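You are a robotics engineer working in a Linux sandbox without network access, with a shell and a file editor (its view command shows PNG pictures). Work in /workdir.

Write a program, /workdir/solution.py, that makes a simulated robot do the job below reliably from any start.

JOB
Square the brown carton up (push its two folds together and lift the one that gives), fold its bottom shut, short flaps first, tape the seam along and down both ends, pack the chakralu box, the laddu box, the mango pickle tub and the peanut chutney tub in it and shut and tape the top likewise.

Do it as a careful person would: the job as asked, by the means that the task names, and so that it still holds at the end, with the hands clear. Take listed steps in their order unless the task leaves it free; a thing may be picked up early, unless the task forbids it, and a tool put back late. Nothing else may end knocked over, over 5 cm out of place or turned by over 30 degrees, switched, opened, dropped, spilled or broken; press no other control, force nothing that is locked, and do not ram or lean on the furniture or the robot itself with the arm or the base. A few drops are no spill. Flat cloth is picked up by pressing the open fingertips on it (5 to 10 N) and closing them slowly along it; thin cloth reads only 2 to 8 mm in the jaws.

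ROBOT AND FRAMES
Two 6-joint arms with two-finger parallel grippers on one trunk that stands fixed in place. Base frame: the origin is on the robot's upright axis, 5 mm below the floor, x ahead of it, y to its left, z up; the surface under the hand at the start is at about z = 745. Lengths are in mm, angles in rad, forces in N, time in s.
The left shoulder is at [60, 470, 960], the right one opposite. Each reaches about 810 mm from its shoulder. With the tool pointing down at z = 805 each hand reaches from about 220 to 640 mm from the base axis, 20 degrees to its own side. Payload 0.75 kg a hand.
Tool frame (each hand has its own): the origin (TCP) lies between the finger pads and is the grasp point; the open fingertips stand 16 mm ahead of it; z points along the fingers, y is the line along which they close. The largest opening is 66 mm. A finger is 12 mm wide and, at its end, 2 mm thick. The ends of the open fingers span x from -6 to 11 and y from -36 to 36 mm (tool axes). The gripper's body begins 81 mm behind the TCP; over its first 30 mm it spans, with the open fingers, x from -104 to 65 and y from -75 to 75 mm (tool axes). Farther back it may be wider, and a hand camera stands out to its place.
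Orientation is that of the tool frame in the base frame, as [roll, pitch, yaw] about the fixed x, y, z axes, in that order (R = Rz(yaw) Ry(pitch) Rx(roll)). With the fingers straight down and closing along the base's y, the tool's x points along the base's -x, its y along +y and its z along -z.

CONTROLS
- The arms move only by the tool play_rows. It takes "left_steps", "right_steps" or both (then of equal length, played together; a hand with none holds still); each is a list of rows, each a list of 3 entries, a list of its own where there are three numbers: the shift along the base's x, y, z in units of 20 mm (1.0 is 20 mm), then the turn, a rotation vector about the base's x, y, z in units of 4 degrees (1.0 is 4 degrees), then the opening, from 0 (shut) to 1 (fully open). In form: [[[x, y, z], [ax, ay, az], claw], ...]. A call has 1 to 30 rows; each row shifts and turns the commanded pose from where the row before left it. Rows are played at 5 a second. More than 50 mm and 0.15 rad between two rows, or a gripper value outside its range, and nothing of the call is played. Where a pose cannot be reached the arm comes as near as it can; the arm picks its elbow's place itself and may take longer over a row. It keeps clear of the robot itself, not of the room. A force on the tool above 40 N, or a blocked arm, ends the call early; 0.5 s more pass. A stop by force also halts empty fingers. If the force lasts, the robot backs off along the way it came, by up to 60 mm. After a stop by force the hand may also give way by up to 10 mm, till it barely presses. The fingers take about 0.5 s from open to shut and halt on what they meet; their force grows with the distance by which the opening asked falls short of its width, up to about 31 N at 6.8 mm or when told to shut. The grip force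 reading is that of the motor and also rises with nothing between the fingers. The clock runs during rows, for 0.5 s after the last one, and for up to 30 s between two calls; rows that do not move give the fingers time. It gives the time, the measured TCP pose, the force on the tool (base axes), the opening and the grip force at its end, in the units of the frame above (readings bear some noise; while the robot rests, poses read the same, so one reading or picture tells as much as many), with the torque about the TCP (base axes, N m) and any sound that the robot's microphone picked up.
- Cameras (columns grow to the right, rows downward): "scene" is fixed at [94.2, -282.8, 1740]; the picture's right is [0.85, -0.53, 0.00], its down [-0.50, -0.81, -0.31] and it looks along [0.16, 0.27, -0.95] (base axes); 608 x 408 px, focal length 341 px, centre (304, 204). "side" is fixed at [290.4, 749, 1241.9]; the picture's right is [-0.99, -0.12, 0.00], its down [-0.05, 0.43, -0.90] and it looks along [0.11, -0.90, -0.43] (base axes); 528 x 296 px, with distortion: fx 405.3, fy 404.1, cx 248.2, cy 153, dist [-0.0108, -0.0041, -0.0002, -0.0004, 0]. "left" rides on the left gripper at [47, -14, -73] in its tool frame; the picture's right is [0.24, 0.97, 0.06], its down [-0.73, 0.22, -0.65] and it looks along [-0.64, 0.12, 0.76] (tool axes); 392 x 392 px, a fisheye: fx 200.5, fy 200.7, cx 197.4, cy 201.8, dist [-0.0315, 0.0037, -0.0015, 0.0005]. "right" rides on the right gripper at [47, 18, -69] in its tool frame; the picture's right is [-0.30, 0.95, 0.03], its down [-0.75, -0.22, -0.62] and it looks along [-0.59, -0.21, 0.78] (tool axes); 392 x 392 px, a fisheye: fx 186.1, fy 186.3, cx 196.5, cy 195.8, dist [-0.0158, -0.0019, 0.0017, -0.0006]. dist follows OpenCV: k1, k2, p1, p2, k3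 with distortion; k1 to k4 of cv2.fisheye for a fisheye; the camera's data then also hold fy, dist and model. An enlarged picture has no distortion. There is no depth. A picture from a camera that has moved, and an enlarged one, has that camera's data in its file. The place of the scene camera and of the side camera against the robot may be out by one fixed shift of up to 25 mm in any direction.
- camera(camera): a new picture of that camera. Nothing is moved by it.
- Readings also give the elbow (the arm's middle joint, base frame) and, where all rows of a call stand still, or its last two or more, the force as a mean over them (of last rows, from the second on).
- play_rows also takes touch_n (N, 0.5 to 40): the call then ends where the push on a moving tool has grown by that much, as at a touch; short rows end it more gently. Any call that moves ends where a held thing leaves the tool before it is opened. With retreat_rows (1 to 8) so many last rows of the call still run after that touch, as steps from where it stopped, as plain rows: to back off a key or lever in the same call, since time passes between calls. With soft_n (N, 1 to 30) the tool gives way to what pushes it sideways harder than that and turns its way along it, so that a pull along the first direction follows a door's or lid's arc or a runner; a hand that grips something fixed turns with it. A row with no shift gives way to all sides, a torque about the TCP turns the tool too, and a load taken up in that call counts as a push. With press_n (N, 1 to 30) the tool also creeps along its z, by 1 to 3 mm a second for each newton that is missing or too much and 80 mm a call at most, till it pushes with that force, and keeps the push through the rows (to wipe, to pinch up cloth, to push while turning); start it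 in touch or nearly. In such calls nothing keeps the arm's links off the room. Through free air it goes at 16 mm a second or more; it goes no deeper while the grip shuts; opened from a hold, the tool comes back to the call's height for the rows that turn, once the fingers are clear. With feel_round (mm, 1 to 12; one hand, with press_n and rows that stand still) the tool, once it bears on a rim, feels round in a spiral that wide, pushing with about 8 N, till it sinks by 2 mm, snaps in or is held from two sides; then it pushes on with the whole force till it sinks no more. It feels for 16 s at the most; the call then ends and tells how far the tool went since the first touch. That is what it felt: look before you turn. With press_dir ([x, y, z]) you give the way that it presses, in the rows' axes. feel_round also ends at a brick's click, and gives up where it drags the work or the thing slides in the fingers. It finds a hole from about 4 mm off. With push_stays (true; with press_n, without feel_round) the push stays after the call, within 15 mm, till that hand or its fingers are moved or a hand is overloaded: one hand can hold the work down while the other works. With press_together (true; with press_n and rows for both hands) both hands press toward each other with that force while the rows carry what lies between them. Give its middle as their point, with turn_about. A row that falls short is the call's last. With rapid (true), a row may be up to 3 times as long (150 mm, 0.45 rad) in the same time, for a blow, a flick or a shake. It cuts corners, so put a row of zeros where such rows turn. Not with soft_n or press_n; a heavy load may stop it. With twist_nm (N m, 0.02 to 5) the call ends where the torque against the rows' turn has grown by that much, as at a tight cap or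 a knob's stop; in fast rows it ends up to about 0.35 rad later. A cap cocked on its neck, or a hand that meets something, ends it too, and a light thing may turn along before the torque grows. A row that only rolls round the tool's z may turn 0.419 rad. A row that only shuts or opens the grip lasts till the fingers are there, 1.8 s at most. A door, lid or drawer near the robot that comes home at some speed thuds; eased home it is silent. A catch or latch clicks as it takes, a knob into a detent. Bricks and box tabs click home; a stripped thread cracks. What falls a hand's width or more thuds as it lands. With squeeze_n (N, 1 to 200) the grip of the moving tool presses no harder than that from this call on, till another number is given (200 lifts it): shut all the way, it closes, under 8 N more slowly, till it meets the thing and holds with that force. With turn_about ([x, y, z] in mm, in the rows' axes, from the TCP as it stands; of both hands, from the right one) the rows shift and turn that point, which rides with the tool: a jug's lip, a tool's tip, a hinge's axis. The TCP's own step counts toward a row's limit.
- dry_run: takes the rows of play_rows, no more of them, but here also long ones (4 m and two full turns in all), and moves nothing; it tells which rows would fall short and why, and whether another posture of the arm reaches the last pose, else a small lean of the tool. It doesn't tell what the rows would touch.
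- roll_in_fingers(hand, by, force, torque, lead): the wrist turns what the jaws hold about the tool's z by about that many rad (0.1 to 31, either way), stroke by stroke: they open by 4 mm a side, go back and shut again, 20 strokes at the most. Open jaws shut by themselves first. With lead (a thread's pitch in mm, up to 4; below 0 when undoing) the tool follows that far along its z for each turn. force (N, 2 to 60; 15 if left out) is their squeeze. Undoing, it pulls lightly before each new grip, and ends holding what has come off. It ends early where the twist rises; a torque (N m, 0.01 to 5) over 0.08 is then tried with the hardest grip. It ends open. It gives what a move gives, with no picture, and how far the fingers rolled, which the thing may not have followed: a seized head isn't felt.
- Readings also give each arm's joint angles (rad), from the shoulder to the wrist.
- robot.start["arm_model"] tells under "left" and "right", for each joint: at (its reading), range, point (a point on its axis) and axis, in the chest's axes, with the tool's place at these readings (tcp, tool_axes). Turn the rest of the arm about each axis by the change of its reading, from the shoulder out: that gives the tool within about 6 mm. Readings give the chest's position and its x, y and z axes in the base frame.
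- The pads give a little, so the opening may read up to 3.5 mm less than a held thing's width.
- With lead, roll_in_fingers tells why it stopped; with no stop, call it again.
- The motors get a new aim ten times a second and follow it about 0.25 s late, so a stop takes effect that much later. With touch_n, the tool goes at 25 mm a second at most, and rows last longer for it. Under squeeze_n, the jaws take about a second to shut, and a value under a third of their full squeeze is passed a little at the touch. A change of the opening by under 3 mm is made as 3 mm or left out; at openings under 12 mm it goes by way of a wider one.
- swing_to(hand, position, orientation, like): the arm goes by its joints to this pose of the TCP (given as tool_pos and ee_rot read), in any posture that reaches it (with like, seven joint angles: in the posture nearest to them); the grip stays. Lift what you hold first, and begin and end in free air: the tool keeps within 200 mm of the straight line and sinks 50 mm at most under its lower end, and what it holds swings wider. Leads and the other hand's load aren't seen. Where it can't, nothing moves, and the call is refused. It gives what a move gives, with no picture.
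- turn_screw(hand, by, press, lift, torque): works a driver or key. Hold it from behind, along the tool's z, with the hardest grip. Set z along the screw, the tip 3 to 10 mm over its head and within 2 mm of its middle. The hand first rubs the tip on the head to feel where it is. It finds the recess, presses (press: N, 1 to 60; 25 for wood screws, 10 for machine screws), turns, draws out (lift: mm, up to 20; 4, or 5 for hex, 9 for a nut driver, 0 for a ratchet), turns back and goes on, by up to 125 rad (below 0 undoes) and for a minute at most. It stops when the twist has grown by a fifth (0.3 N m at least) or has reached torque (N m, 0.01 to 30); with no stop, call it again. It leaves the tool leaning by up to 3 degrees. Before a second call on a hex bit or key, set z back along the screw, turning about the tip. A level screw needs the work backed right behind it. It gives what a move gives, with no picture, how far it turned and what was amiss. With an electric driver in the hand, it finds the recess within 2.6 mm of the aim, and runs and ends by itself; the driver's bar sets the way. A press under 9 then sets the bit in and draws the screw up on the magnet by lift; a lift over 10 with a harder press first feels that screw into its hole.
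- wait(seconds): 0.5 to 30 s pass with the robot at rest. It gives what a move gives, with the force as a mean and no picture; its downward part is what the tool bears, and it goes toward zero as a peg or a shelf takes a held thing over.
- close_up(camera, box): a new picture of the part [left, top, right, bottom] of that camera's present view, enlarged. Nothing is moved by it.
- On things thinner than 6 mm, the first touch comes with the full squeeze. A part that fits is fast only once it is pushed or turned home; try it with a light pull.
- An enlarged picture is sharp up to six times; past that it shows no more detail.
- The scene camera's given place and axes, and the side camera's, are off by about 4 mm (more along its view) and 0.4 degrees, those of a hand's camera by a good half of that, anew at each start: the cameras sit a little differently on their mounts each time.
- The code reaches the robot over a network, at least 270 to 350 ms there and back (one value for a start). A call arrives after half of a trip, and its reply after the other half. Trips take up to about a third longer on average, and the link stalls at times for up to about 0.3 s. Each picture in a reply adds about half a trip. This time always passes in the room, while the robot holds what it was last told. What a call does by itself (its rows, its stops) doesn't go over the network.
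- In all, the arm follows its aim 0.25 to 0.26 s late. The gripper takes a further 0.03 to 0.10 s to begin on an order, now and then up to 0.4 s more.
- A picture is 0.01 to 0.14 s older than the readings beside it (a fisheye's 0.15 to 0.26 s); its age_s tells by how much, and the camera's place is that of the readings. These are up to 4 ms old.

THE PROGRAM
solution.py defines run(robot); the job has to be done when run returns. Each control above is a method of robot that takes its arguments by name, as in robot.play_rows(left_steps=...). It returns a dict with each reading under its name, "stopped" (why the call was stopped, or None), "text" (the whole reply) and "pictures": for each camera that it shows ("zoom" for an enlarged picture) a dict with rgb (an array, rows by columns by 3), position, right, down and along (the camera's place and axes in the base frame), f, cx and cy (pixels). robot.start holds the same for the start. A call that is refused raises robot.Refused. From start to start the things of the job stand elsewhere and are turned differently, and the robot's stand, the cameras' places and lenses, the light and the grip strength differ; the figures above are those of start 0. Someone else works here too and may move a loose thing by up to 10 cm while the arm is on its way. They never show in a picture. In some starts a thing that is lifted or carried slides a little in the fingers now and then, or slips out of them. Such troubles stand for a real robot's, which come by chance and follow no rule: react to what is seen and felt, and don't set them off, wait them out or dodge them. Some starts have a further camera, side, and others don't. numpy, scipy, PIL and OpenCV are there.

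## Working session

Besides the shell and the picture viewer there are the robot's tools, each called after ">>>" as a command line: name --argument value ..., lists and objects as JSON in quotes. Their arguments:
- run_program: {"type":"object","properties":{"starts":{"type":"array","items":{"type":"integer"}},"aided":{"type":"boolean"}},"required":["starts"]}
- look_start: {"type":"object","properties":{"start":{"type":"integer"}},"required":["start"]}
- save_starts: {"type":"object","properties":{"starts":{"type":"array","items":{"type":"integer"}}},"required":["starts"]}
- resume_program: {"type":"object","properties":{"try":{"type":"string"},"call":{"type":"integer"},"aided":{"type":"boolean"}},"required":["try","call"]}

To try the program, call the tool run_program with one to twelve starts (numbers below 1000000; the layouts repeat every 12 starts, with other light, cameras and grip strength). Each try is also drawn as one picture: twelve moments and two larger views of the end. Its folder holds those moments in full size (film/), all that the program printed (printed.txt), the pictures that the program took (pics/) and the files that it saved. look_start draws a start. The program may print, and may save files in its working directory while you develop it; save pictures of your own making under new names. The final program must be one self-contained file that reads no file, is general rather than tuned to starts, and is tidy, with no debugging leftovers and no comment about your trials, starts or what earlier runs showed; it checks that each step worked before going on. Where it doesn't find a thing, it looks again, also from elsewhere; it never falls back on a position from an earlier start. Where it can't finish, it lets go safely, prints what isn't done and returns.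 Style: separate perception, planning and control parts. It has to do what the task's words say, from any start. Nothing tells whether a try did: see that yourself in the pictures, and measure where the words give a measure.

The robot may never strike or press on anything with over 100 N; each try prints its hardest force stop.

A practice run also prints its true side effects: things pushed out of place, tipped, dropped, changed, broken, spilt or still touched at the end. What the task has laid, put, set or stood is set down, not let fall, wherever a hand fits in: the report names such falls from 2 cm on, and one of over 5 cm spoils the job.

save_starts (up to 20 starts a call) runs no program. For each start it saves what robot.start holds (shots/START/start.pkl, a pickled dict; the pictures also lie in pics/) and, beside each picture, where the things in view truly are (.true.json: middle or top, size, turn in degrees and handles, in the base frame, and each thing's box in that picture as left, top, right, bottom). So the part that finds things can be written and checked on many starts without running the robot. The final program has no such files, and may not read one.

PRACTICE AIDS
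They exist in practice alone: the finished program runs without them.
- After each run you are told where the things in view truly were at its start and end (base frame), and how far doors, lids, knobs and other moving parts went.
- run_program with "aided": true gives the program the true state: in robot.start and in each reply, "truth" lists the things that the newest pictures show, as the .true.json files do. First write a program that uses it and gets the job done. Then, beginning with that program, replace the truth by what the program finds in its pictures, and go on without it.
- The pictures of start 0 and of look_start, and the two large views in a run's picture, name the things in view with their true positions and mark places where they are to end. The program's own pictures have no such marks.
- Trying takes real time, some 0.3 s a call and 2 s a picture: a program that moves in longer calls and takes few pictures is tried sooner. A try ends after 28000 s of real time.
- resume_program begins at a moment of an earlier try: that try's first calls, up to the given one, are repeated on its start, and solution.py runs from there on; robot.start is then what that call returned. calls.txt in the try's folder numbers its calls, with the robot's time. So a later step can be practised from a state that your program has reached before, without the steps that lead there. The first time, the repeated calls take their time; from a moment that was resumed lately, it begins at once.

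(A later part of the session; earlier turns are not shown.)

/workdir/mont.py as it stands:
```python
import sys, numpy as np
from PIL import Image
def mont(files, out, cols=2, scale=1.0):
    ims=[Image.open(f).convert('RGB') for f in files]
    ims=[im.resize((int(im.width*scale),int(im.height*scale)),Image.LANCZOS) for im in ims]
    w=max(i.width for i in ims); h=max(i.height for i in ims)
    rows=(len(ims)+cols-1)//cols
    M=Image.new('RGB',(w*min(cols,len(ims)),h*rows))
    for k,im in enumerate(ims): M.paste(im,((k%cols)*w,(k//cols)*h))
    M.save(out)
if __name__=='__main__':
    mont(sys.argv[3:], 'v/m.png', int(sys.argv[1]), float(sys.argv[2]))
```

View /workdir/v/m.png

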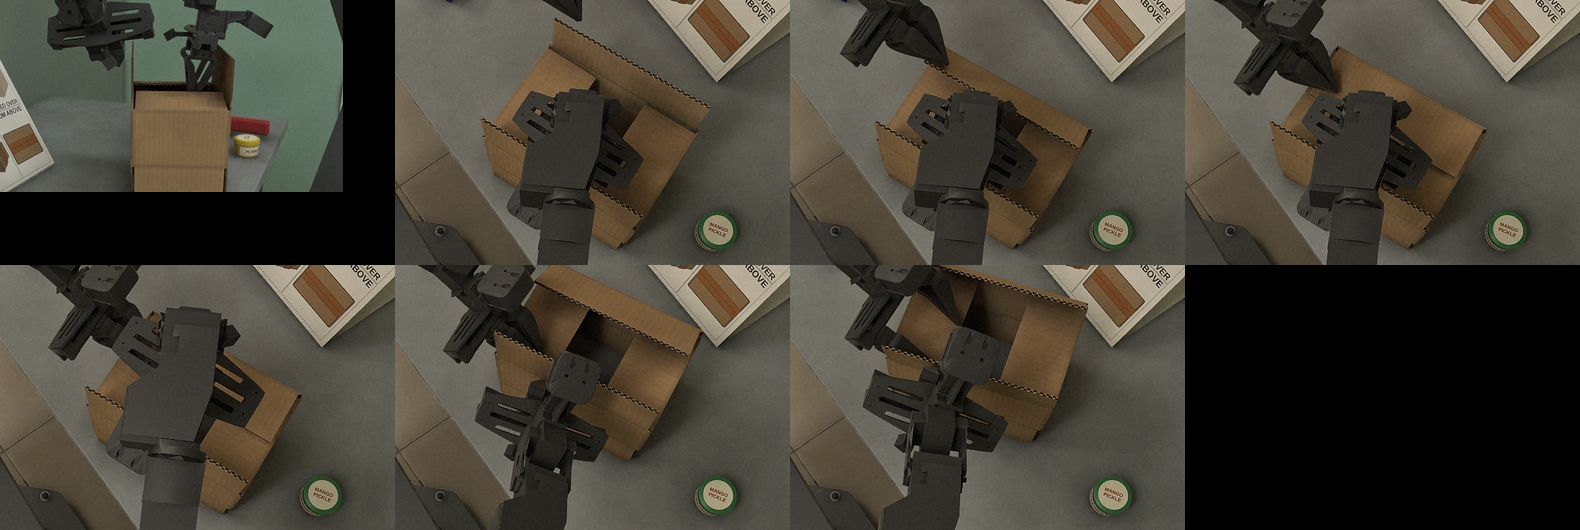

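```bash
cd /workdir && ls src runs && wc -l src/*.py && cat go.sh last.sh mk.sh
```

```text
runs:
002_start1
003_start11
004_start11
005_start11
005_start4
005_start6
006_start11
007_start11
008_start11
008_start5
009_start11
010_start11
011_start11
012_start11
013_start11
014_start11
015_start11
016_start11
017_start11
018_start11
019_start11
020_start11
021_start11
022_start11
023_start11
024_start11
025_start11
026_start11
027_start11
028_start11

src:
cam.py
ctl.py
dev.py
e1.py
e_short.py
e_sq.py
e_t1.py
kin.py
model.py
plan.py
rig0.py
   47 src/cam.py
  184 src/ctl.py
   97 src/dev.py
   36 src/e1.py
   21 src/e_short.py
   33 src/e_sq.py
   24 src/e_t1.py
  132 src/kin.py
   59 src/model.py
  121 src/plan.py
   80 src/rig0.py
  834 total
#!/bin/bash
# go.sh RUN STATE CALL : builds the experiment on a saved state and checks it on the stand-in
cd /workdir; ST=runs/$1/state_$2.pkl ./mk.sh ${PARTS:-kin cam model plan ctl dev e1} && python3 fake.py $1 $3 2>&1 | tail -4; grep begin /tmp/fk/log.txt
#!/bin/bash
# last.sh [cols scale count] : log and picture montage of the newest run
cd /workdir; R=$(ls -dt runs/* | head -1); echo $R; cat $R/log.txt | cut -c1-260; tail -5 $R/printed.txt
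python3 mont.py ${1:-3} ${2:-1} $(ls $R/pics/*.png | grep -v /000_ | tail -${3:-24})
#!/bin/bash
# [ST=runs/x/state_y.pkl] mk.sh part... : concatenates src parts into solution.py (ST embeds a saved state for resume_program)
cd /workdir; : > solution.py; for f in "$@"; do cat src/$f.py >> solution.py; printf '\n\n' >> solution.py; done
if [ -n "$ST" ]; then echo "STATE = '$(base64 -w0 $ST)'" >> solution.py; fi
python3 -m py_compile solution.py
```

```bash
cd /workdir && cat src/kin.py src/cam.py src/model.py src/plan.py
```

```text
import math
import numpy as np
import cv2
from scipy.spatial.transform import Rotation

HANDS = ('left', 'right')
UP = np.array([0.0, 0.0, 1.0])


def vec(*a):
    return np.array(a, float)


def unit(v):
    v = np.asarray(v, float)
    return v / np.linalg.norm(v)


def rot(axis, deg):
    return Rotation.from_rotvec(unit(axis) * math.radians(deg)).as_matrix()


def rotvec(R):
    return Rotation.from_matrix(R).as_rotvec()


def from_rotvec(w):
    return Rotation.from_rotvec(w).as_matrix()


def tool_axes(pointing, closing):
    z = unit(pointing)
    y = unit(np.asarray(closing, float) - z * np.dot(z, closing))
    return np.column_stack([np.cross(y, z), y, z])


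def _ry(a):
    c, s = math.cos(a), math.sin(a)
    return np.array([[c, 0, s], [0, 1, 0], [-s, 0, c]])


def _rz(a):
    c, s = math.cos(a), math.sin(a)
    return np.array([[c, -s, 0], [s, c, 0], [0, 0, 1]])


class Arm:
    UPPER, CRANK, FORE, HAND = 305.9, 0.1965, 300.0, 200.0
    LOW = np.array([-3.054, -1.815, 0.035, -3.054, -1.832, -3.054])
    HIGH = np.array([3.054, 1.221, 3.106, 3.054, 2.199, 3.054])

    def __init__(self, hand):
        self.side = 1.0 if hand == 'left' else -1.0
        self.shoulder = vec(60, 470 * self.side, 959.8)
        s = -self.side
        self.signs = vec(s, 1, 1, s, 1, s)

    def chain(self, q):
        a = np.asarray(q) * self.signs
        R1 = _rz(a[0])
        elbow = self.shoulder + R1 @ _ry(a[1] + self.CRANK)[:, 2] * self.UPPER
        R3 = R1 @ _ry(a[1] + a[2])
        wrist = elbow + R3[:, 2] * self.FORE
        R4 = R3 @ _rz(a[3])
        R = R4 @ _ry(a[4]) @ _rz(a[5])
        points = [self.shoulder, self.shoulder, elbow, wrist, wrist, wrist]
        axes = np.array([UP, R1[:, 1], R1[:, 1], R3[:, 2], R4[:, 1], R[:, 2]]) * self.signs[:, None]
        return wrist + R[:, 2] * self.HAND, R, np.array(points), axes

    def frames(self, q):
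        """Tool places, tool axes and elbow places for many postures at once."""
        a = q * self.signs
        upper = Rotation.from_euler('ZY', np.column_stack([a[:, 0], a[:, 1] + self.CRANK]))
        fore = Rotation.from_euler('ZY', np.column_stack([a[:, 0], a[:, 1] + a[:, 2]]))
        R = (fore * Rotation.from_euler('ZYZ', a[:, 3:])).as_matrix()
        elbow = self.shoulder + upper.apply(UP * self.UPPER)
        return elbow + fore.apply(UP * self.FORE) + R[:, :, 2] * self.HAND, R, elbow

    def fk(self, q):
        return self.chain(q)[:2]

    def jacobian(self, q):
        p, _, points, axes = self.chain(q)
        return np.vstack([np.cross(axes, p - points).T, axes.T])

    def gravity(self, q):
        """Torque (N m) of the arm's own weight about each joint."""
        _, R, points, axes = self.chain(q)
        torque = np.zeros(6)
        for weight, centre, n in ((7.85, (points[1] + 2 * points[2]) / 3, 2), (6.87, (points[2] + points[3]) / 2, 3), (8.83, points[3] + R @ vec(-12, 0, 90), 6)):
            torque[:n] += (np.cross(centre - points, -UP * weight / 1000) * axes).sum(1)[:n]
        return torque

    def carrying(self, q, centre, weight):
        """Torque (N m) about each joint of a weight (N) at this place in the tool's frame."""
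        p, R, points, axes = self.chain(q)
        return (np.cross(p + R @ centre - points, -UP * weight / 1000) * axes).sum(1)

    def solutions(self, p, R):
        w = p - R[:, 2] * self.HAND - self.shoulder
        d = np.linalg.norm(w)
        c = (d * d - self.UPPER ** 2 - self.FORE ** 2) / (2 * self.UPPER * self.FORE)
        if abs(c) > 1:
            return []
        bend = math.acos(c)
        a0 = math.atan2(w[1], w[0])
        lean = math.atan2(math.hypot(w[0], w[1]), w[2]) - math.atan2(self.FORE * math.sin(bend), self.UPPER + self.FORE * c)
        a1, a2 = lean - self.CRANK, bend + self.CRANK
        M = (_rz(a0) @ _ry(a1 + a2)).T @ R
        out = []
        for s in (1, -1):
            a4 = s * math.acos(np.clip(M[2, 2], -1, 1))
            out.append(vec(a0, a1, a2, math.atan2(s * M[1, 2], s * M[0, 2]), a4, math.atan2(s * M[2, 1], -s * M[2, 0])) * self.signs)
        return out

    def margin(self, q):
        return float(min((q - self.LOW).min(), (self.HIGH - q).min()))

    def ik(self, p, R, near):
        sols = self.solutions(p, R)
        if not sols:
            return None
        sols = [near + (q - near + np.pi) % (2 * np.pi) - np.pi for q in sols]
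        return min(sols, key=lambda q: np.abs(q - near).sum())


def joints_of(reply, hand):
    return np.delete(np.array(reply[hand + '_joint angles'], float), 2)


def pose_of(reply, hand):
    return np.array(reply[hand + '_tool_pos'], float), Rotation.from_euler('xyz', reply[hand + '_ee_rot']).as_matrix()
class View:
    def __init__(self, pic):
        self.rgb = pic.get('rgb')
        self.origin = np.array(pic['position'], float)
        u, _, vt = np.linalg.svd(np.column_stack([pic['right'], pic['down'], pic['along']]))
        self.axes = u @ vt
        self.f = vec(pic['f'], pic.get('fy', pic['f']))
        self.c = vec(pic['cx'], pic['cy'])
        self.model = pic.get('model')
        self.dist = np.array(pic.get('dist', []), float)

    def project(self, points):
        d = (np.asarray(points, float) - self.origin) @ self.axes
        k = self.dist
        if self.model == 'fisheye':
            r = np.maximum(np.hypot(d[..., 0], d[..., 1]), 1e-9)
            t = np.arctan2(r, d[..., 2])
            t2 = t * t
            xy = d[..., :2] * (t * (1 + t2 * (k[0] + t2 * (k[1] + t2 * (k[2] + t2 * k[3])))) / r)[..., None]
        else:
            xy = d[..., :2] / np.maximum(d[..., 2:], 1e-3)
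            if len(k):
                r2 = np.minimum((xy ** 2).sum(-1, keepdims=True), 2.0)
                xy = xy * (1 + r2 * (k[0] + r2 * k[1]))
        return xy * self.f + self.c

    def rays(self, pixels):
        xy = (np.asarray(pixels, float) - self.c) / self.f
        k = self.dist
        if self.model == 'fisheye':
            r = np.maximum(np.linalg.norm(xy, axis=-1, keepdims=True), 1e-9)
            t = r.copy()
            for _ in range(6):
                t2 = t * t
                t = r / (1 + t2 * (k[0] + t2 * (k[1] + t2 * (k[2] + t2 * k[3]))))
            d = np.concatenate([xy / r * np.sin(t), np.cos(t)], -1)
        else:
            if len(k):
                r2 = (xy ** 2).sum(-1, keepdims=True)
                xy = xy / (1 + r2 * (k[0] + r2 * k[1]))
            d = np.concatenate([xy, np.ones_like(xy[..., :1])], -1)
            d /= np.linalg.norm(d, axis=-1, keepdims=True)
        return d @ self.axes.T

    def on_level(self, pixels, z):
        d = self.rays(pixels)
        return self.origin + d * ((z - self.origin[2]) / d[..., 2:])
LENGTH, WIDTH, CARD, FLAP, SLOT = 220.0, 150.0, 3.6, 76.0, 3.0
LONG_HINGE, SHORT_HINGE = 50.5, 46.5


def carton_panels(skew, flaps):
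    """Panels (centre, axes, half sizes) in the carton's frame: x along the long walls, z towards the bottom.
    Walls go round as long, short, long, short; flaps[0] are those at the +z end, flaps[1] those at the -z end."""
    c, s = math.cos(math.radians(skew)), math.sin(math.radians(skew))
    a, b = vec(LENGTH, 0, 0), vec(WIDTH * c, WIDTH * s, 0)
    corners = [(-a - b) / 2, (a - b) / 2, (a + b) / 2, (b - a) / 2]
    walls, ends = [], [[], []]
    for k in range(4):
        p, q = corners[k], corners[(k + 1) % 4]
        size = WIDTH if k % 2 else LENGTH
        along = (q - p) / size
        out = vec(along[1], -along[0], 0)
        middle = (p + q) / 2 + out * CARD / 2
        hinge = SHORT_HINGE if k % 2 else LONG_HINGE
        walls.append((middle, np.column_stack([along, UP, out]), vec(size / 2, hinge, CARD / 2)))
        for e, sign in enumerate((1, -1)):
            t = math.radians(flaps[e][k])
            span = sign * UP * math.cos(t) - out * math.sin(t)
            face = sign * UP * math.sin(t) + out * math.cos(t)
            ends[e].append((middle + sign * hinge * UP + span * FLAP / 2, np.column_stack([along, span, face]), vec(size / 2 - SLOT, FLAP / 2, CARD / 2)))
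    return tuple(np.array(x) for x in zip(*(walls + ends[0] + ends[1])))


def first_hit(origin, dirs, boxes):
    """Distance along each ray to the nearest box, and that box's number."""
    centre, axes, half = boxes
    o = np.einsum('bi,bij->bj', origin - centre, axes)
    d = np.einsum('ni,bij->nbj', dirs, axes)
    d = np.where(np.abs(d) < 1e-9, 1e-9, d)
    t0, t1 = (-half - o) / d, (half - o) / d
    near, far = np.minimum(t0, t1).max(-1), np.maximum(t0, t1).min(-1)
    t = np.where((near <= far) & (far > 0), near, np.inf)
    return t.min(1), t.argmin(1)


def edge_samples(half, step):
    """Points along the long edges of every panel: panel number, place and direction in the panel's frame."""
    index, place, direction = [], [], []
    for k, h in enumerate(half):
        for a in (0, 1):
            n = max(2, int(2 * h[a] / step))
            for t in (np.arange(n) + 0.5) / n * 2 - 1:
                for side in (-1, 1):
                    for face in (-1, 1):
                        p = vec(0, 0, face)
                        p[a], p[1 - a] = t, side
                        index.append(k)
                        place.append(p * h)
                        direction.append(np.eye(3)[a])
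    return np.array(index), np.array(place), np.array(direction)


def sample(image, uv):
    uv = np.asarray(uv, np.float32) - 0.5
    return cv2.remap(image, uv[..., 0], uv[..., 1], cv2.INTER_LINEAR, borderMode=cv2.BORDER_CONSTANT)
def box(centre, axes, half):
    return np.asarray(centre, float)[None], np.asarray(axes, float)[None], np.asarray(half, float)[None]


def join(*groups):
    return tuple(np.concatenate(x) for x in zip(*groups))


def box_distance(points, boxes):
    """Signed distance from each point to the nearest of the boxes."""
    centre, axes, half = boxes
    d = np.abs((points @ axes.transpose(1, 0, 2).reshape(3, -1)).reshape(points.shape[:-1] + (-1, 3)) - np.einsum('bi,bij->bj', centre, axes)) - half
    return (np.linalg.norm(np.maximum(d, 0), axis=-1) + np.minimum(d.max(-1), 0)).min(-1)


def gripper_balls(side, width):
    """The gripper as balls (x, y, z, radius) in the tool's frame."""
    fingers = ((12, 0, 5, 3.5, 1.5), (3, -3, 8, 5, 3.5), (-10, -6, 10, 7, 6.5), (-26, -9, 12, 10.5, 10), (-46, -14, 16, 14.5, 14), (-66, -14, 16, 14.5, 14))
    balls = [(x, s * (width / 2 + y), z, r) for z, x0, x1, r, y in fingers for x in (x0, x1) for s in (-1, 1)]
    balls += [(x, y, -87, 16) for x in (-14, 14) for y in (-61, -37, -12, 12, 37, 61)]
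    balls += [(x, y, z, 17) for x, z in ((-97, -112), (-76, -121)) for y in (-8, 8)]
    balls += [(50, -16 * side, -77, 16), (-48, 0, -125, 18), (0, 0, -120, 33), (0, 0, -155, 35), (0, 0, -195, 35)]
    return np.array(balls, float)


class Room:
    """What the arms have to keep clear of, and ways round it."""
    MARGIN = 14.0

    def __init__(self, hands):
        self.hands = hands
        self.things = {'base': box((0, 0, 790), np.eye(3), (195, 700, 95))}
        self.random = np.random.default_rng(0)

    @staticmethod
    def body(hand, q, grip=None):
        """Centres (postures x balls x 3) and radii of the balls that make up an arm and its load."""
        tcp, R, elbow = hand.arm.frames(np.atleast_2d(q))
        balls = np.vstack([gripper_balls(hand.arm.side, max(hand.width, 66 * hand.grip) if grip is None else 66 * grip), hand.cargo])
        wrist = tcp - R[:, :, 2] * Arm.HAND
        links = [wrist + (elbow - wrist) * t for t in (0.12, 0.26, 0.4, 0.55, 0.7, 0.85, 1.0)] + [elbow + (hand.arm.shoulder - elbow) * t for t in (0.2, 0.4)]
        centres = np.concatenate([tcp[:, None] + balls[:, :3] @ R.transpose(0, 2, 1), np.stack(links, 1)], 1)
        return centres + hand.base, np.r_[balls[:, 3], [40.0] * len(links)]

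    def clearance(self, hand, q, skip=(), grip=None, other=None):
        """Least distance, for each posture, to the things not skipped and to the other arm."""
        centres, radii = self.body(hand, q, grip)
        gap = box_distance(centres, join(*[b for name, b in self.things.items() if name not in skip]))
        if 'arm' not in skip:
            mate = self.hands[hand is self.hands[0]]
            there, sizes = self.body(mate, mate.aim if other is None else other)
            square = (centres ** 2).sum(-1)[:, :, None] + (there ** 2).sum(-1)[:, None] - 2 * centres @ there.transpose(0, 2, 1)
            gap = np.minimum(gap, (np.sqrt(np.maximum(square, 0)) - sizes).min(-1) - 8)
        return (gap - radii).min(-1)

    def follow(self, hand, poses, q):
        """Joint angles along straight moves through the poses, or None if the arm cannot make them."""
        path = [q]
        for a, b in zip(poses, poses[1:]):
            w = rotvec(b[1] @ a[1].T)
            n = max(1, math.ceil(max(np.linalg.norm(b[0] - a[0]) / 20, np.linalg.norm(w) / 0.1)))
            for k in range(1, n + 1):
                q = hand.solve(a[0] + (b[0] - a[0]) * k / n, from_rotvec(w * k / n) @ a[1], path[-1])
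                if q is None or np.abs(q - path[-1]).max() > 0.45 or abs(q[4]) < 0.12:
                    return None
                path.append(q)

    def postures(self, hand, poses):
        """Every way for the arm to pass through the poses."""
        first = [q for q in hand.arm.solutions(poses[0][0] - hand.base, poses[0][1]) if hand.arm.margin(q - hand.offset) > 0.05]
        return [path for path in (self.follow(hand, poses, q) for q in first) if path is not None]

    def route(self, hand, goal):
        """Corners of a free way through the joints' space from the present aim to the goal."""
        start = hand.aim
        ends = np.minimum(self.clearance(hand, np.array([start, goal])) - 1.0, self.MARGIN)
        weight = vec(600, 600, 450, 200, 220, 120)

        def free(a, b):
            q = np.linspace(a, b, 2 + int(np.linalg.norm((b - a) * weight) / 15))
            near = np.array([np.linalg.norm((q - end) * weight, axis=1) for end in (start, goal)])
            need = np.minimum((ends[:, None] + 0.1 * near).min(0), self.MARGIN)
            return all((self.clearance(hand, q[k::3]) >= need[k::3]).all() for k in range(min(3, len(q))))

        def shorten(path):
            out = [path[0]]
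            while len(path) > 1:
                k = next((k for k in range(len(path) - 1, 1, -1) if free(path[0], path[k])), 1)
                path = path[k:]
                out.append(path[0])
            return out

        if free(start, goal):
            return [goal]
        low = np.maximum(np.minimum(start, goal) - vec(0.5, 0.8, 0.6, 0.5, 0.6, 0.4), np.maximum(Arm.LOW + 0.12, vec(-9, -0.9, 0.5, -9, -9, -9)))
        high = np.minimum(np.maximum(start, goal) + vec(0.3, 0.1, 0.6, 0.5, 0.6, 0.4), np.minimum(Arm.HIGH - 0.12, vec(9, 9, 2.6, 9, 9, 9)))
        trees = [[(start, None)], [(goal, None)]]
        for _ in range(600):
            target = self.random.uniform(low, high)
            reached = 0
            for tree in trees:
                node = min(tree, key=lambda n: np.linalg.norm((n[0] - target) * weight))
                for part in (1.0, 0.4, 0.15):
                    q = node[0] + (target - node[0]) * part
                    if free(node[0], q):
                        tree.append((q, node))
                        reached += part == 1.0
                        break
            if reached == 2:
                halves = [[], []]
                for half, tree in zip(halves, trees):
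                    node = tree[-1]
                    while node:
                        half.append(node[0])
                        node = node[1]
                path = shorten(halves[0][::-1] + halves[1][1:])
                for _ in range(2):
                    path = shorten([a + (b - a) * k / 4 for a, b in zip(path, path[1:]) for k in range(4)] + [path[-1]])[::-1]
                return path[1:]
        raise Failed('no free way for the %s arm' % hand.name)
```

```bash
cd /workdir && cat src/ctl.py src/dev.py src/e1.py
```

```text
class Failed(Exception):
    pass


class Hand:
    """One arm: its calibration, the aim in true joint angles, and the pose that the robot was last given."""
    FRICTION = np.radians([0.17, 0.48, 0.42, 0.16, 0.29, 0.18])
    FRICTION_PER_NM = np.radians([0.0, 0.093, 0.0, 0.1, 0.0, 0.0])
    SAG_PER_NM = np.radians([0.0, 0.175, 0.125, 0.52, 0.25, 0.9])
    GIVE_PER_NM = np.radians([0.45, 0.55, 0.42, 1.7, 0.9, 3.0])

    def __init__(self, name, reply):
        self.name = name
        self.arm = Arm(name)
        self.offset = np.zeros(6)
        self.base = np.zeros(3)
        self.lens = np.zeros(6)
        self.load = np.zeros(3), 0.0
        self.cargo = np.zeros((0, 4))
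        self.read(reply)
        self.aim = self.joints.copy()
        self.told = self.arm.fk(self.joints - 0.77 * self.SAG_PER_NM * self.arm.gravity(self.joints))
        self.grip = min(1.0, self.width / 66.0)
        self.slack = np.zeros(6)
        self.bias = np.zeros(6)

    def read(self, reply):
        self.joints = joints_of(reply, self.name)
        fine = self.arm.ik(*pose_of(reply, self.name), self.joints)
        if fine is not None and np.abs(fine - self.joints).max() < 0.01:
            self.joints = fine
        self.width = reply[self.name + '_gripper_width']
        self.force = np.array(reply.get(self.name + '_mean force', reply[self.name + '_ft_force']), float)

    def place(self, q):
        p, R = self.arm.fk(q)
        return p + self.base, R

    def solve(self, p, R, near=None):
        q = self.arm.ik(p - self.base, R, self.aim if near is None else near)
        return None if q is None or self.arm.margin(q - self.offset) < 0.03 else q

    @property
    def pose(self):
        return self.place(self.joints + self.offset)

    @property
    def goal(self):
        return self.place(self.aim)

    def command(self, q):
        self.slack = np.clip(self.slack + (q - self.aim) / math.radians(0.12), -1, 1)
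        self.aim = q
        own, carried = self.arm.gravity(q), self.arm.carrying(q, *self.load)
        friction = self.FRICTION + self.FRICTION_PER_NM * np.abs(own + carried)
        return self.arm.fk(q - self.offset + friction * self.slack - self.SAG_PER_NM * own - self.GIVE_PER_NM * carried - self.bias)


class Rig:
    def __init__(self, robot):
        self.robot = robot
        self.left, self.right = self.hands = [Hand(h, robot.start) for h in HANDS]
        self.room = Room(self.hands)

    def read(self, reply):
        self.last = reply
        for hand in self.hands:
            hand.read(reply)

    def wait(self, seconds=0.5):
        self.read(self.robot.wait(seconds=seconds))

    def play(self, paths, **options):
        """Plays lists of (true joint angles, grip), one list a hand. True if it ran to its end."""
        count = max(len(path) for path in paths.values())
        rows = {hand: [] for hand in paths}
        for i in range(count):
            steps = {}
            for hand, path in paths.items():
                q, hand.grip = path[min(i, len(path) - 1)]
                p, R = hand.command(q)
                steps[hand] = p - hand.told[0], rotvec(R @ hand.told[1].T)
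                hand.told = p, R
            parts = max(1, math.ceil(max(max(np.linalg.norm(d) / 48, np.linalg.norm(w) / 0.145) for d, w in steps.values())))
            for hand, (d, w) in steps.items():
                rows[hand] += [[(d / 20 / parts).tolist(), (np.degrees(w) / 4 / parts).tolist(), float(hand.grip)]] * parts
        total = len(next(iter(rows.values())))
        size = math.ceil(total / math.ceil(total / 30))
        for i in range(0, total, size):
            self.read(self.robot.play_rows(**{hand.name + '_steps': r[i:i + size] for hand, r in rows.items()}, **options))
            if self.last['stopped'] or 'out of reach' in self.last['text']:
                for hand in paths:
                    hand.told = pose_of(self.last, hand.name)
                    hand.aim = hand.joints + hand.offset
                return False
        return True

    def trace(self, ways, speed=120.0, turn=30.0, **options):
        """Moves the tools on straight lines through way points (place, axes[, grip]); the hands pass their points together."""
        paths = {hand: [] for hand in ways}
        state = {hand: (*hand.goal, hand.grip, hand.aim) for hand in ways}
        for i in range(max(len(w) for w in ways.values())):
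            ends = {hand: w[min(i, len(w) - 1)] for hand, w in ways.items()}
            n = max(max(np.linalg.norm(e[0] - state[h][0]) / speed, np.degrees(np.linalg.norm(rotvec(e[1] @ state[h][1].T))) / turn) for h, e in ends.items())
            n = max(1, math.ceil(5 * n - 0.01))
            for hand, end in ends.items():
                p, R, grip, q = state[hand]
                grip = end[2] if len(end) > 2 else grip
                w = rotvec(end[1] @ R.T)
                for k in range(1, n + 1):
                    q = hand.solve(p + (end[0] - p) * k / n, from_rotvec(w * k / n) @ R, q)
                    if q is None:
                        raise Failed('the %s hand cannot reach %s' % (hand.name, np.round(end[0])))
                    paths[hand].append((q, grip))
                state[hand] = end[0], end[1], grip, q
        return self.play(paths, **options)

    def move(self, goals, **options):
        return self.trace({hand: [g] for hand, g in goals.items()}, **options)

    def swing(self, goals, rate=6.0):
        """Moves by the joints to the given joint angles."""
        n = max(2, math.ceil(max(np.degrees(np.abs(q - hand.aim) * vec(1.8, 1.8, 1.4, 1, 1, 1)).max() for hand, q in goals.items()) / rate))
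        return self.play({hand: [(hand.aim + (q - hand.aim) * k / n, hand.grip) for k in range(1, n + 1)] for hand, q in goals.items()})

    def travel(self, hand, goal, rate=6.0):
        """Takes one arm to the given joint angles by a free way."""
        path, last = [], hand.aim
        for q in self.room.route(hand, goal):
            n = max(2, math.ceil(np.degrees(np.abs(q - last) * vec(1.8, 1.8, 1.4, 1, 1, 1)).max() / rate))
            path += [last + (q - last) * k / n for k in range(1, n + 1)]
            last = q
        while path:
            straight = [abs(q[4]) < 0.2 or q[2] < 0.4 for q in path]
            n = next((k for k, s in enumerate(straight) if s != straight[0]), len(path))
            if straight[0]:
                n = min(n + 1, len(path))
                done = self.leap(hand, path[n - 1])
            else:
                done = self.play({hand: [(q, hand.grip) for q in path[:n]]})
            if not done or np.abs(hand.joints + hand.offset - path[n - 1]).max() > 0.3:
                raise Failed('the %s arm was stopped on its way' % hand.name)
            path = path[n:]

    def leap(self, hand, q):
        """Passes a straight wrist or elbow, where rows would not tell the joints which way to go."""
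        p, R = hand.command(q)
        self.read(self.robot.swing_to(hand=hand.name, position=p.tolist(), orientation=Rotation.from_matrix(R).as_euler('xyz').tolist(), like=np.insert(q - hand.offset, 2, 0.0).tolist()))
        hand.told = p, R
        return not self.last['stopped']

    def begin(self, hand, *choices, skip=('carton',)):
        """Of several lists of poses, picks the one that the arm does best, and goes to its first pose."""
        best = None
        for poses in choices:
            for path in self.room.postures(hand, poses):
                gap = min(self.room.clearance(hand, path, skip + ('arm',)).min(), self.room.clearance(hand, path[0]).min())
                ease = min(0.4, min(hand.arm.margin(q) for q in path), np.abs(path[:, 4]).min())
                score = min(gap, 15) + 20 * ease - np.abs(path[0] - hand.aim).sum()
                if best is None or score > best[0]:
                    best = score, gap, poses, path[0]
        if best is None:
            raise Failed('the %s hand cannot reach %s' % (hand.name, np.round(choices[0][-1][0])))
        log('begin', hand.name, 'gap %.0f' % best[1], np.degrees(best[3]))
        self.travel(hand, best[3])
        return best[2]

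    def arrive(self, goals, within=1.0, tries=3, **options):
        """In free air: moves to the goals, and makes the same move again, corrected, till the tools do get there."""
        start = {hand: hand.goal for hand in goals}
        self.move(goals, **options)
        for _ in range(tries - 1):
            off = [h for h in goals if np.linalg.norm(h.pose[0] - h.goal[0]) > within]
            if not off:
                return
            for hand in off:
                hand.bias = hand.bias + np.clip(hand.joints + hand.offset - hand.aim, -0.03, 0.03)
            self.trace({hand: [start[hand], start[hand], goals[hand]] for hand in off}, **options)

    def jaws(self, grips, **options):
        return self.play({hand: [(hand.aim, g)] * 3 for hand, g in grips.items()}, **options)


DOWN = tool_axes((0, 0, -1), (0, 1, 0))
import pickle as _pickle, sys as _sys, time as _time, traceback as _tb
np.set_printoptions(precision=1, suppress=True, linewidth=200)
_LOG = open('log.txt', 'w')
def log(*a):
    print(*a, file=_LOG); _LOG.flush()
class Spy:
    """development wrapper: records every call and reply"""
    def __init__(self, robot, n=0):
        self._r = robot; self.start = robot.start; self.Refused = robot.Refused; self.n = n
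        self.f = open('calls.pkl', 'wb'); self.T = {}; self.seen(robot.start); self.dump('start', {}, robot.start)
    def seen(self, r):
        self.fresh = set()
        for t in r.get('truth', []) or []:
            k = t['name'].replace('brown carton ', ''); self.T[k] = t; self.fresh.add(k)
    def dump(self, name, kw, r):
        d = {k: v for k, v in r.items() if k != 'pictures'}
        d['pictures'] = {c: {a: b for a, b in p.items() if a != 'rgb'} for c, p in r.get('pictures', {}).items()}
        _pickle.dump((self.n, name, kw, d), self.f); self.f.flush()
    def __getattr__(self, name):
        fn = getattr(self._r, name)
        def call(**kw):
            self.n += 1
            try:
                r = fn(**kw)
            except self.Refused as e:
                log('#%d REFUSED' % self.n, name, e); raise
            self.seen(r); self.dump(name, kw, r)
            extra = [l for l in r['text'].split('\n') if not l.startswith(('left_', 'right_', 'chest', 't:', 'taken')) and 'joints allow' not in l and 'of its own' not in l]
            if extra: log('#%d' % self.n, name, ' | '.join(extra))
            return r
        return call
def zoom(robot, cam, p, half):
    c = robot.cams.get(cam) if cam in ('scene', 'side') else None
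    if c is None:
        c = robot.camera(camera=cam)['pictures'][cam]
        c = {k: v for k, v in c.items() if k != 'rgb'} | {'shape': c['rgb'].shape}
        if cam in ('scene', 'side'): robot.cams[cam] = c
    v = View(c); u = v.project(p); r = half * v.f[0] / np.linalg.norm(p - v.origin); H, W = c['shape'][:2]
    box = [int(max(0, u[0] - r)), int(max(0, u[1] - r)), int(min(W, u[0] + r)), int(min(H, u[1] + r))]
    try:
        return View(robot.close_up(camera=cam, box=box)['pictures']['zoom'])
    except robot.Refused:
        return None
def tshow(robot, *names):
    for n in names:
        t = robot.T.get(n)
        if t: log('   ', n, '' if n in robot.fresh else '(old)', *[f'{k} {v}' for k, v in t.items() if k in ('centre', 'yaw', 'tilt', 'handles', 'now')])
def cshow(robot):
    T = robot.T; t = T.get('brown carton', {})
    g = lambda n: ('%d' % T[n]['now'] + ('' if n in robot.fresh else '?')) if n in T else '-'
    log('    carton', '' if 'brown carton' in robot.fresh else '(old)', t.get('centre'), t.get('yaw'), t.get('tilt'), 'walls', g('left wall'), g('back wall'),
        *[e + ' ' + ' '.join(g(f'{s} {e} flap') for s in ('front', 'right', 'back', 'left')) for e in ('bottom', 'top')])
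def show(rig, tag='', *hands):
    for h in hands or rig.hands:
        p, R = h.pose; pc, Rc = h.goal
        log('#%d' % rig.robot.n, tag, h.name[0], p, 'err', p - pc, np.degrees(rotvec(R @ Rc.T)), 'F', h.force, 'w', h.width)
CAL = {11: dict(table=741.8, left=([0, -.1, .3, .1, -1.2, -3.6], [-4, -1.1, .2]), right=([.1, -.6, 0, .7, -.9, 1.4], [-1.6, -2.5, -2.7]))}
STATE = None
def boot(robot, start=11):
    robot = Spy(robot); robot.cams = {}; rig = Rig(robot); rig.mem = {}
    if STATE:
        import base64
        s = _pickle.loads(base64.b64decode(STATE))
        for h in rig.hands: h.__dict__.update(s[h.name])
        robot.n = s['n']; robot.cams = s['cams']; robot.T = s['T'] | robot.T; rig.mem = s['mem']
    else:
        for h in rig.hands:
            h.offset = np.radians(CAL[start][h.name][0]); h.base = np.array(CAL[start][h.name][1]); h.aim = h.joints + h.offset
        for c, p in robot.start['pictures'].items():
            if c in ('scene', 'side'): robot.cams[c] = {k: v for k, v in p.items() if k != 'rgb'} | {'shape': p['rgb'].shape}
    rig.table = CAL[start]['table']; furnish(rig)
    return robot, rig
def furnish(rig):
    T = rig.robot.T; W = rig.room.things
    W['table'] = box((600, 0, rig.table - 50), np.eye(3), (500, 900, 50))
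    for n in ('chakralu box', 'laddu box', 'mango pickle tub', 'peanut chutney tub', 'red tape gun'):
        if n in T: W[n] = box(T[n]['centre'], rot(UP, T[n]['yaw']), np.array(T[n]['size']) / 2)
    t = T.get('carton leaflet', dict(centre=[776, 136, 874], yaw=-88))
    W['leaflet'] = box(t['centre'], rot(UP, t['yaw']) @ rot((1, 0, 0), 54), (210, 165, 5))
def set_carton(rig, c, F, flaps=((0,) * 4,) * 2, skew=90):
    a, b, h = carton_panels(skew, flaps); rig.room.things['carton'] = c + a @ F.T, F @ b, h
def true_carton(rig):
    T = rig.robot.T; P = []; Q = []
    fl = [[T.get(f'{s} {e} flap', {}).get('now', 0) for s in ('front', 'right', 'back', 'left')] for e in ('bottom', 'top')]
    skew = T['left wall']['now'] if 'left wall' in rig.robot.fresh else T['right wall']['now']
    a = carton_panels(skew, fl)[0]
    for k, n in enumerate(['brown carton', 'right wall', 'back wall', 'left wall'] + [f'{s} {e} flap' for e in ('bottom', 'top') for s in ('front', 'right', 'back', 'left')]):
        if n in rig.robot.fresh: P.append(a[k]); Q.append(T[n]['centre'])
    P = np.array(P); Q = np.array(Q, float)
    F = Rotation.align_vectors(Q - Q.mean(0), P - P.mean(0))[0].as_matrix(); c = Q.mean(0) - F @ P.mean(0)
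    set_carton(rig, c, F, fl, skew)
    log('    carton', c, 'az %.1f' % math.degrees(math.atan2(F[1, 0], F[0, 0])), 'up', np.round(F[2], 2).tolist(), 'skew', skew, np.round(fl).astype(int).tolist(), 'n', len(P), 'res %.1f' % np.abs(P @ F.T + c - Q).max())
    return c, F
def mark(rig, name):
    s = {h.name: {k: v for k, v in h.__dict__.items() if k != 'arm'} for h in rig.hands}
    s.update(n=rig.robot.n, cams=rig.robot.cams, T=rig.robot.T, mem=rig.mem)
    _pickle.dump(s, open('state_%s.pkl' % name, 'wb')); log('== mark', name, 'call', rig.robot.n)
def run(robot):
    robot, rig = boot(robot); L, Rt = rig.hands
    def look(cam='side'):
        zoom(robot, cam, vec(425, -70, 920), 170); return true_carton(rig)
    c, F = look('scene'); F = rot(UP, math.degrees(math.atan2(F[1, 0], F[0, 0])))
    def long(h, a, gap=0, flip=1, r=62):
        t = math.radians(a); g = 1.8 + 3 + gap; s = 1 if h is L else -1
        tip = vec(-80 if h is L else -65, s * (76.8 - r * math.sin(t) + g * math.cos(t)), 50.5 + r * math.cos(t) + g * math.sin(t))
        if h is L: R = tool_axes(F @ vec(0.8, np.interp(a, [0, 60], [-0.25, 0]), -0.6), F[:, 1])
        else: R = tool_axes(F @ vec(-0.4, 0.65, -0.65), flip * F[:, 0])
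        if R[2, 0] > 0: R = R @ rot(UP, 180)
        return c + F @ tip - R @ vec(2.5, 0, 16), R, 0.0
    def wedge(z, grip):
        R = tool_axes(F @ vec(0, 0.1, -1), F[:, 0])
        if R[:, 0] @ F[:, 1] < 0: R = R @ rot(UP, 180)
        return c + F @ vec(0, -27, z) - R @ vec(2.5, 0, 16), R, grip
    rig.begin(L, [long(L, 0, 15)] + [long(L, a) for a in range(0, 91, 15)])
    rig.jaws({Rt: 0.55})
    rig.begin(Rt, [wedge(90, 0.55), wedge(30, 0.55)])
    rig.move({Rt: wedge(45, 0.55)}, speed=50); rig.jaws({Rt: 0.8}); rig.jaws({Rt: 1.0}); show(rig, 'spread', Rt); look()
    rig.move({Rt: wedge(30, 1.0)}, speed=30); show(rig, 'flat', Rt); look('scene')
    rig.trace({L: [long(L, a) for a in range(0, 61, 10)]}, speed=40); show(rig); look('scene')
    if 0 < robot.T['back bottom flap']['now'] < 35: return
    rig.trace({L: [long(L, a) for a in range(70, 91, 10)] + [long(L, 90, -15)]}, speed=40); show(rig); look('scene')
    rig.jaws({Rt: 0.4}); rig.move({Rt: wedge(140, 0)})
    look('scene')
    rig.begin(Rt, [long(Rt, 0, 15)] + [long(Rt, a) for a in range(0, 91, 15)])
    rig.trace({Rt: [long(Rt, a) for a in range(0, 91, 10)] + [long(Rt, 90, -12)]}, speed=40); show(rig); look('scene')
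    mark(rig, 'long')
    p, R, g = long(L, 90, -15)
    rig.trace({L: [(p, R @ rot(UP, -8), 0), (p, R @ rot(UP, -8), 0.3), (p, R @ rot(UP, -8), 0.6), (p, R @ rot(UP, -8), 1)]})
    rig.move({L: (p - UP * 8, R, 1)})
    rig.move({Rt: long(Rt, 90, 60)}); show(rig); look('scene')
    mark(rig, 'held')
```

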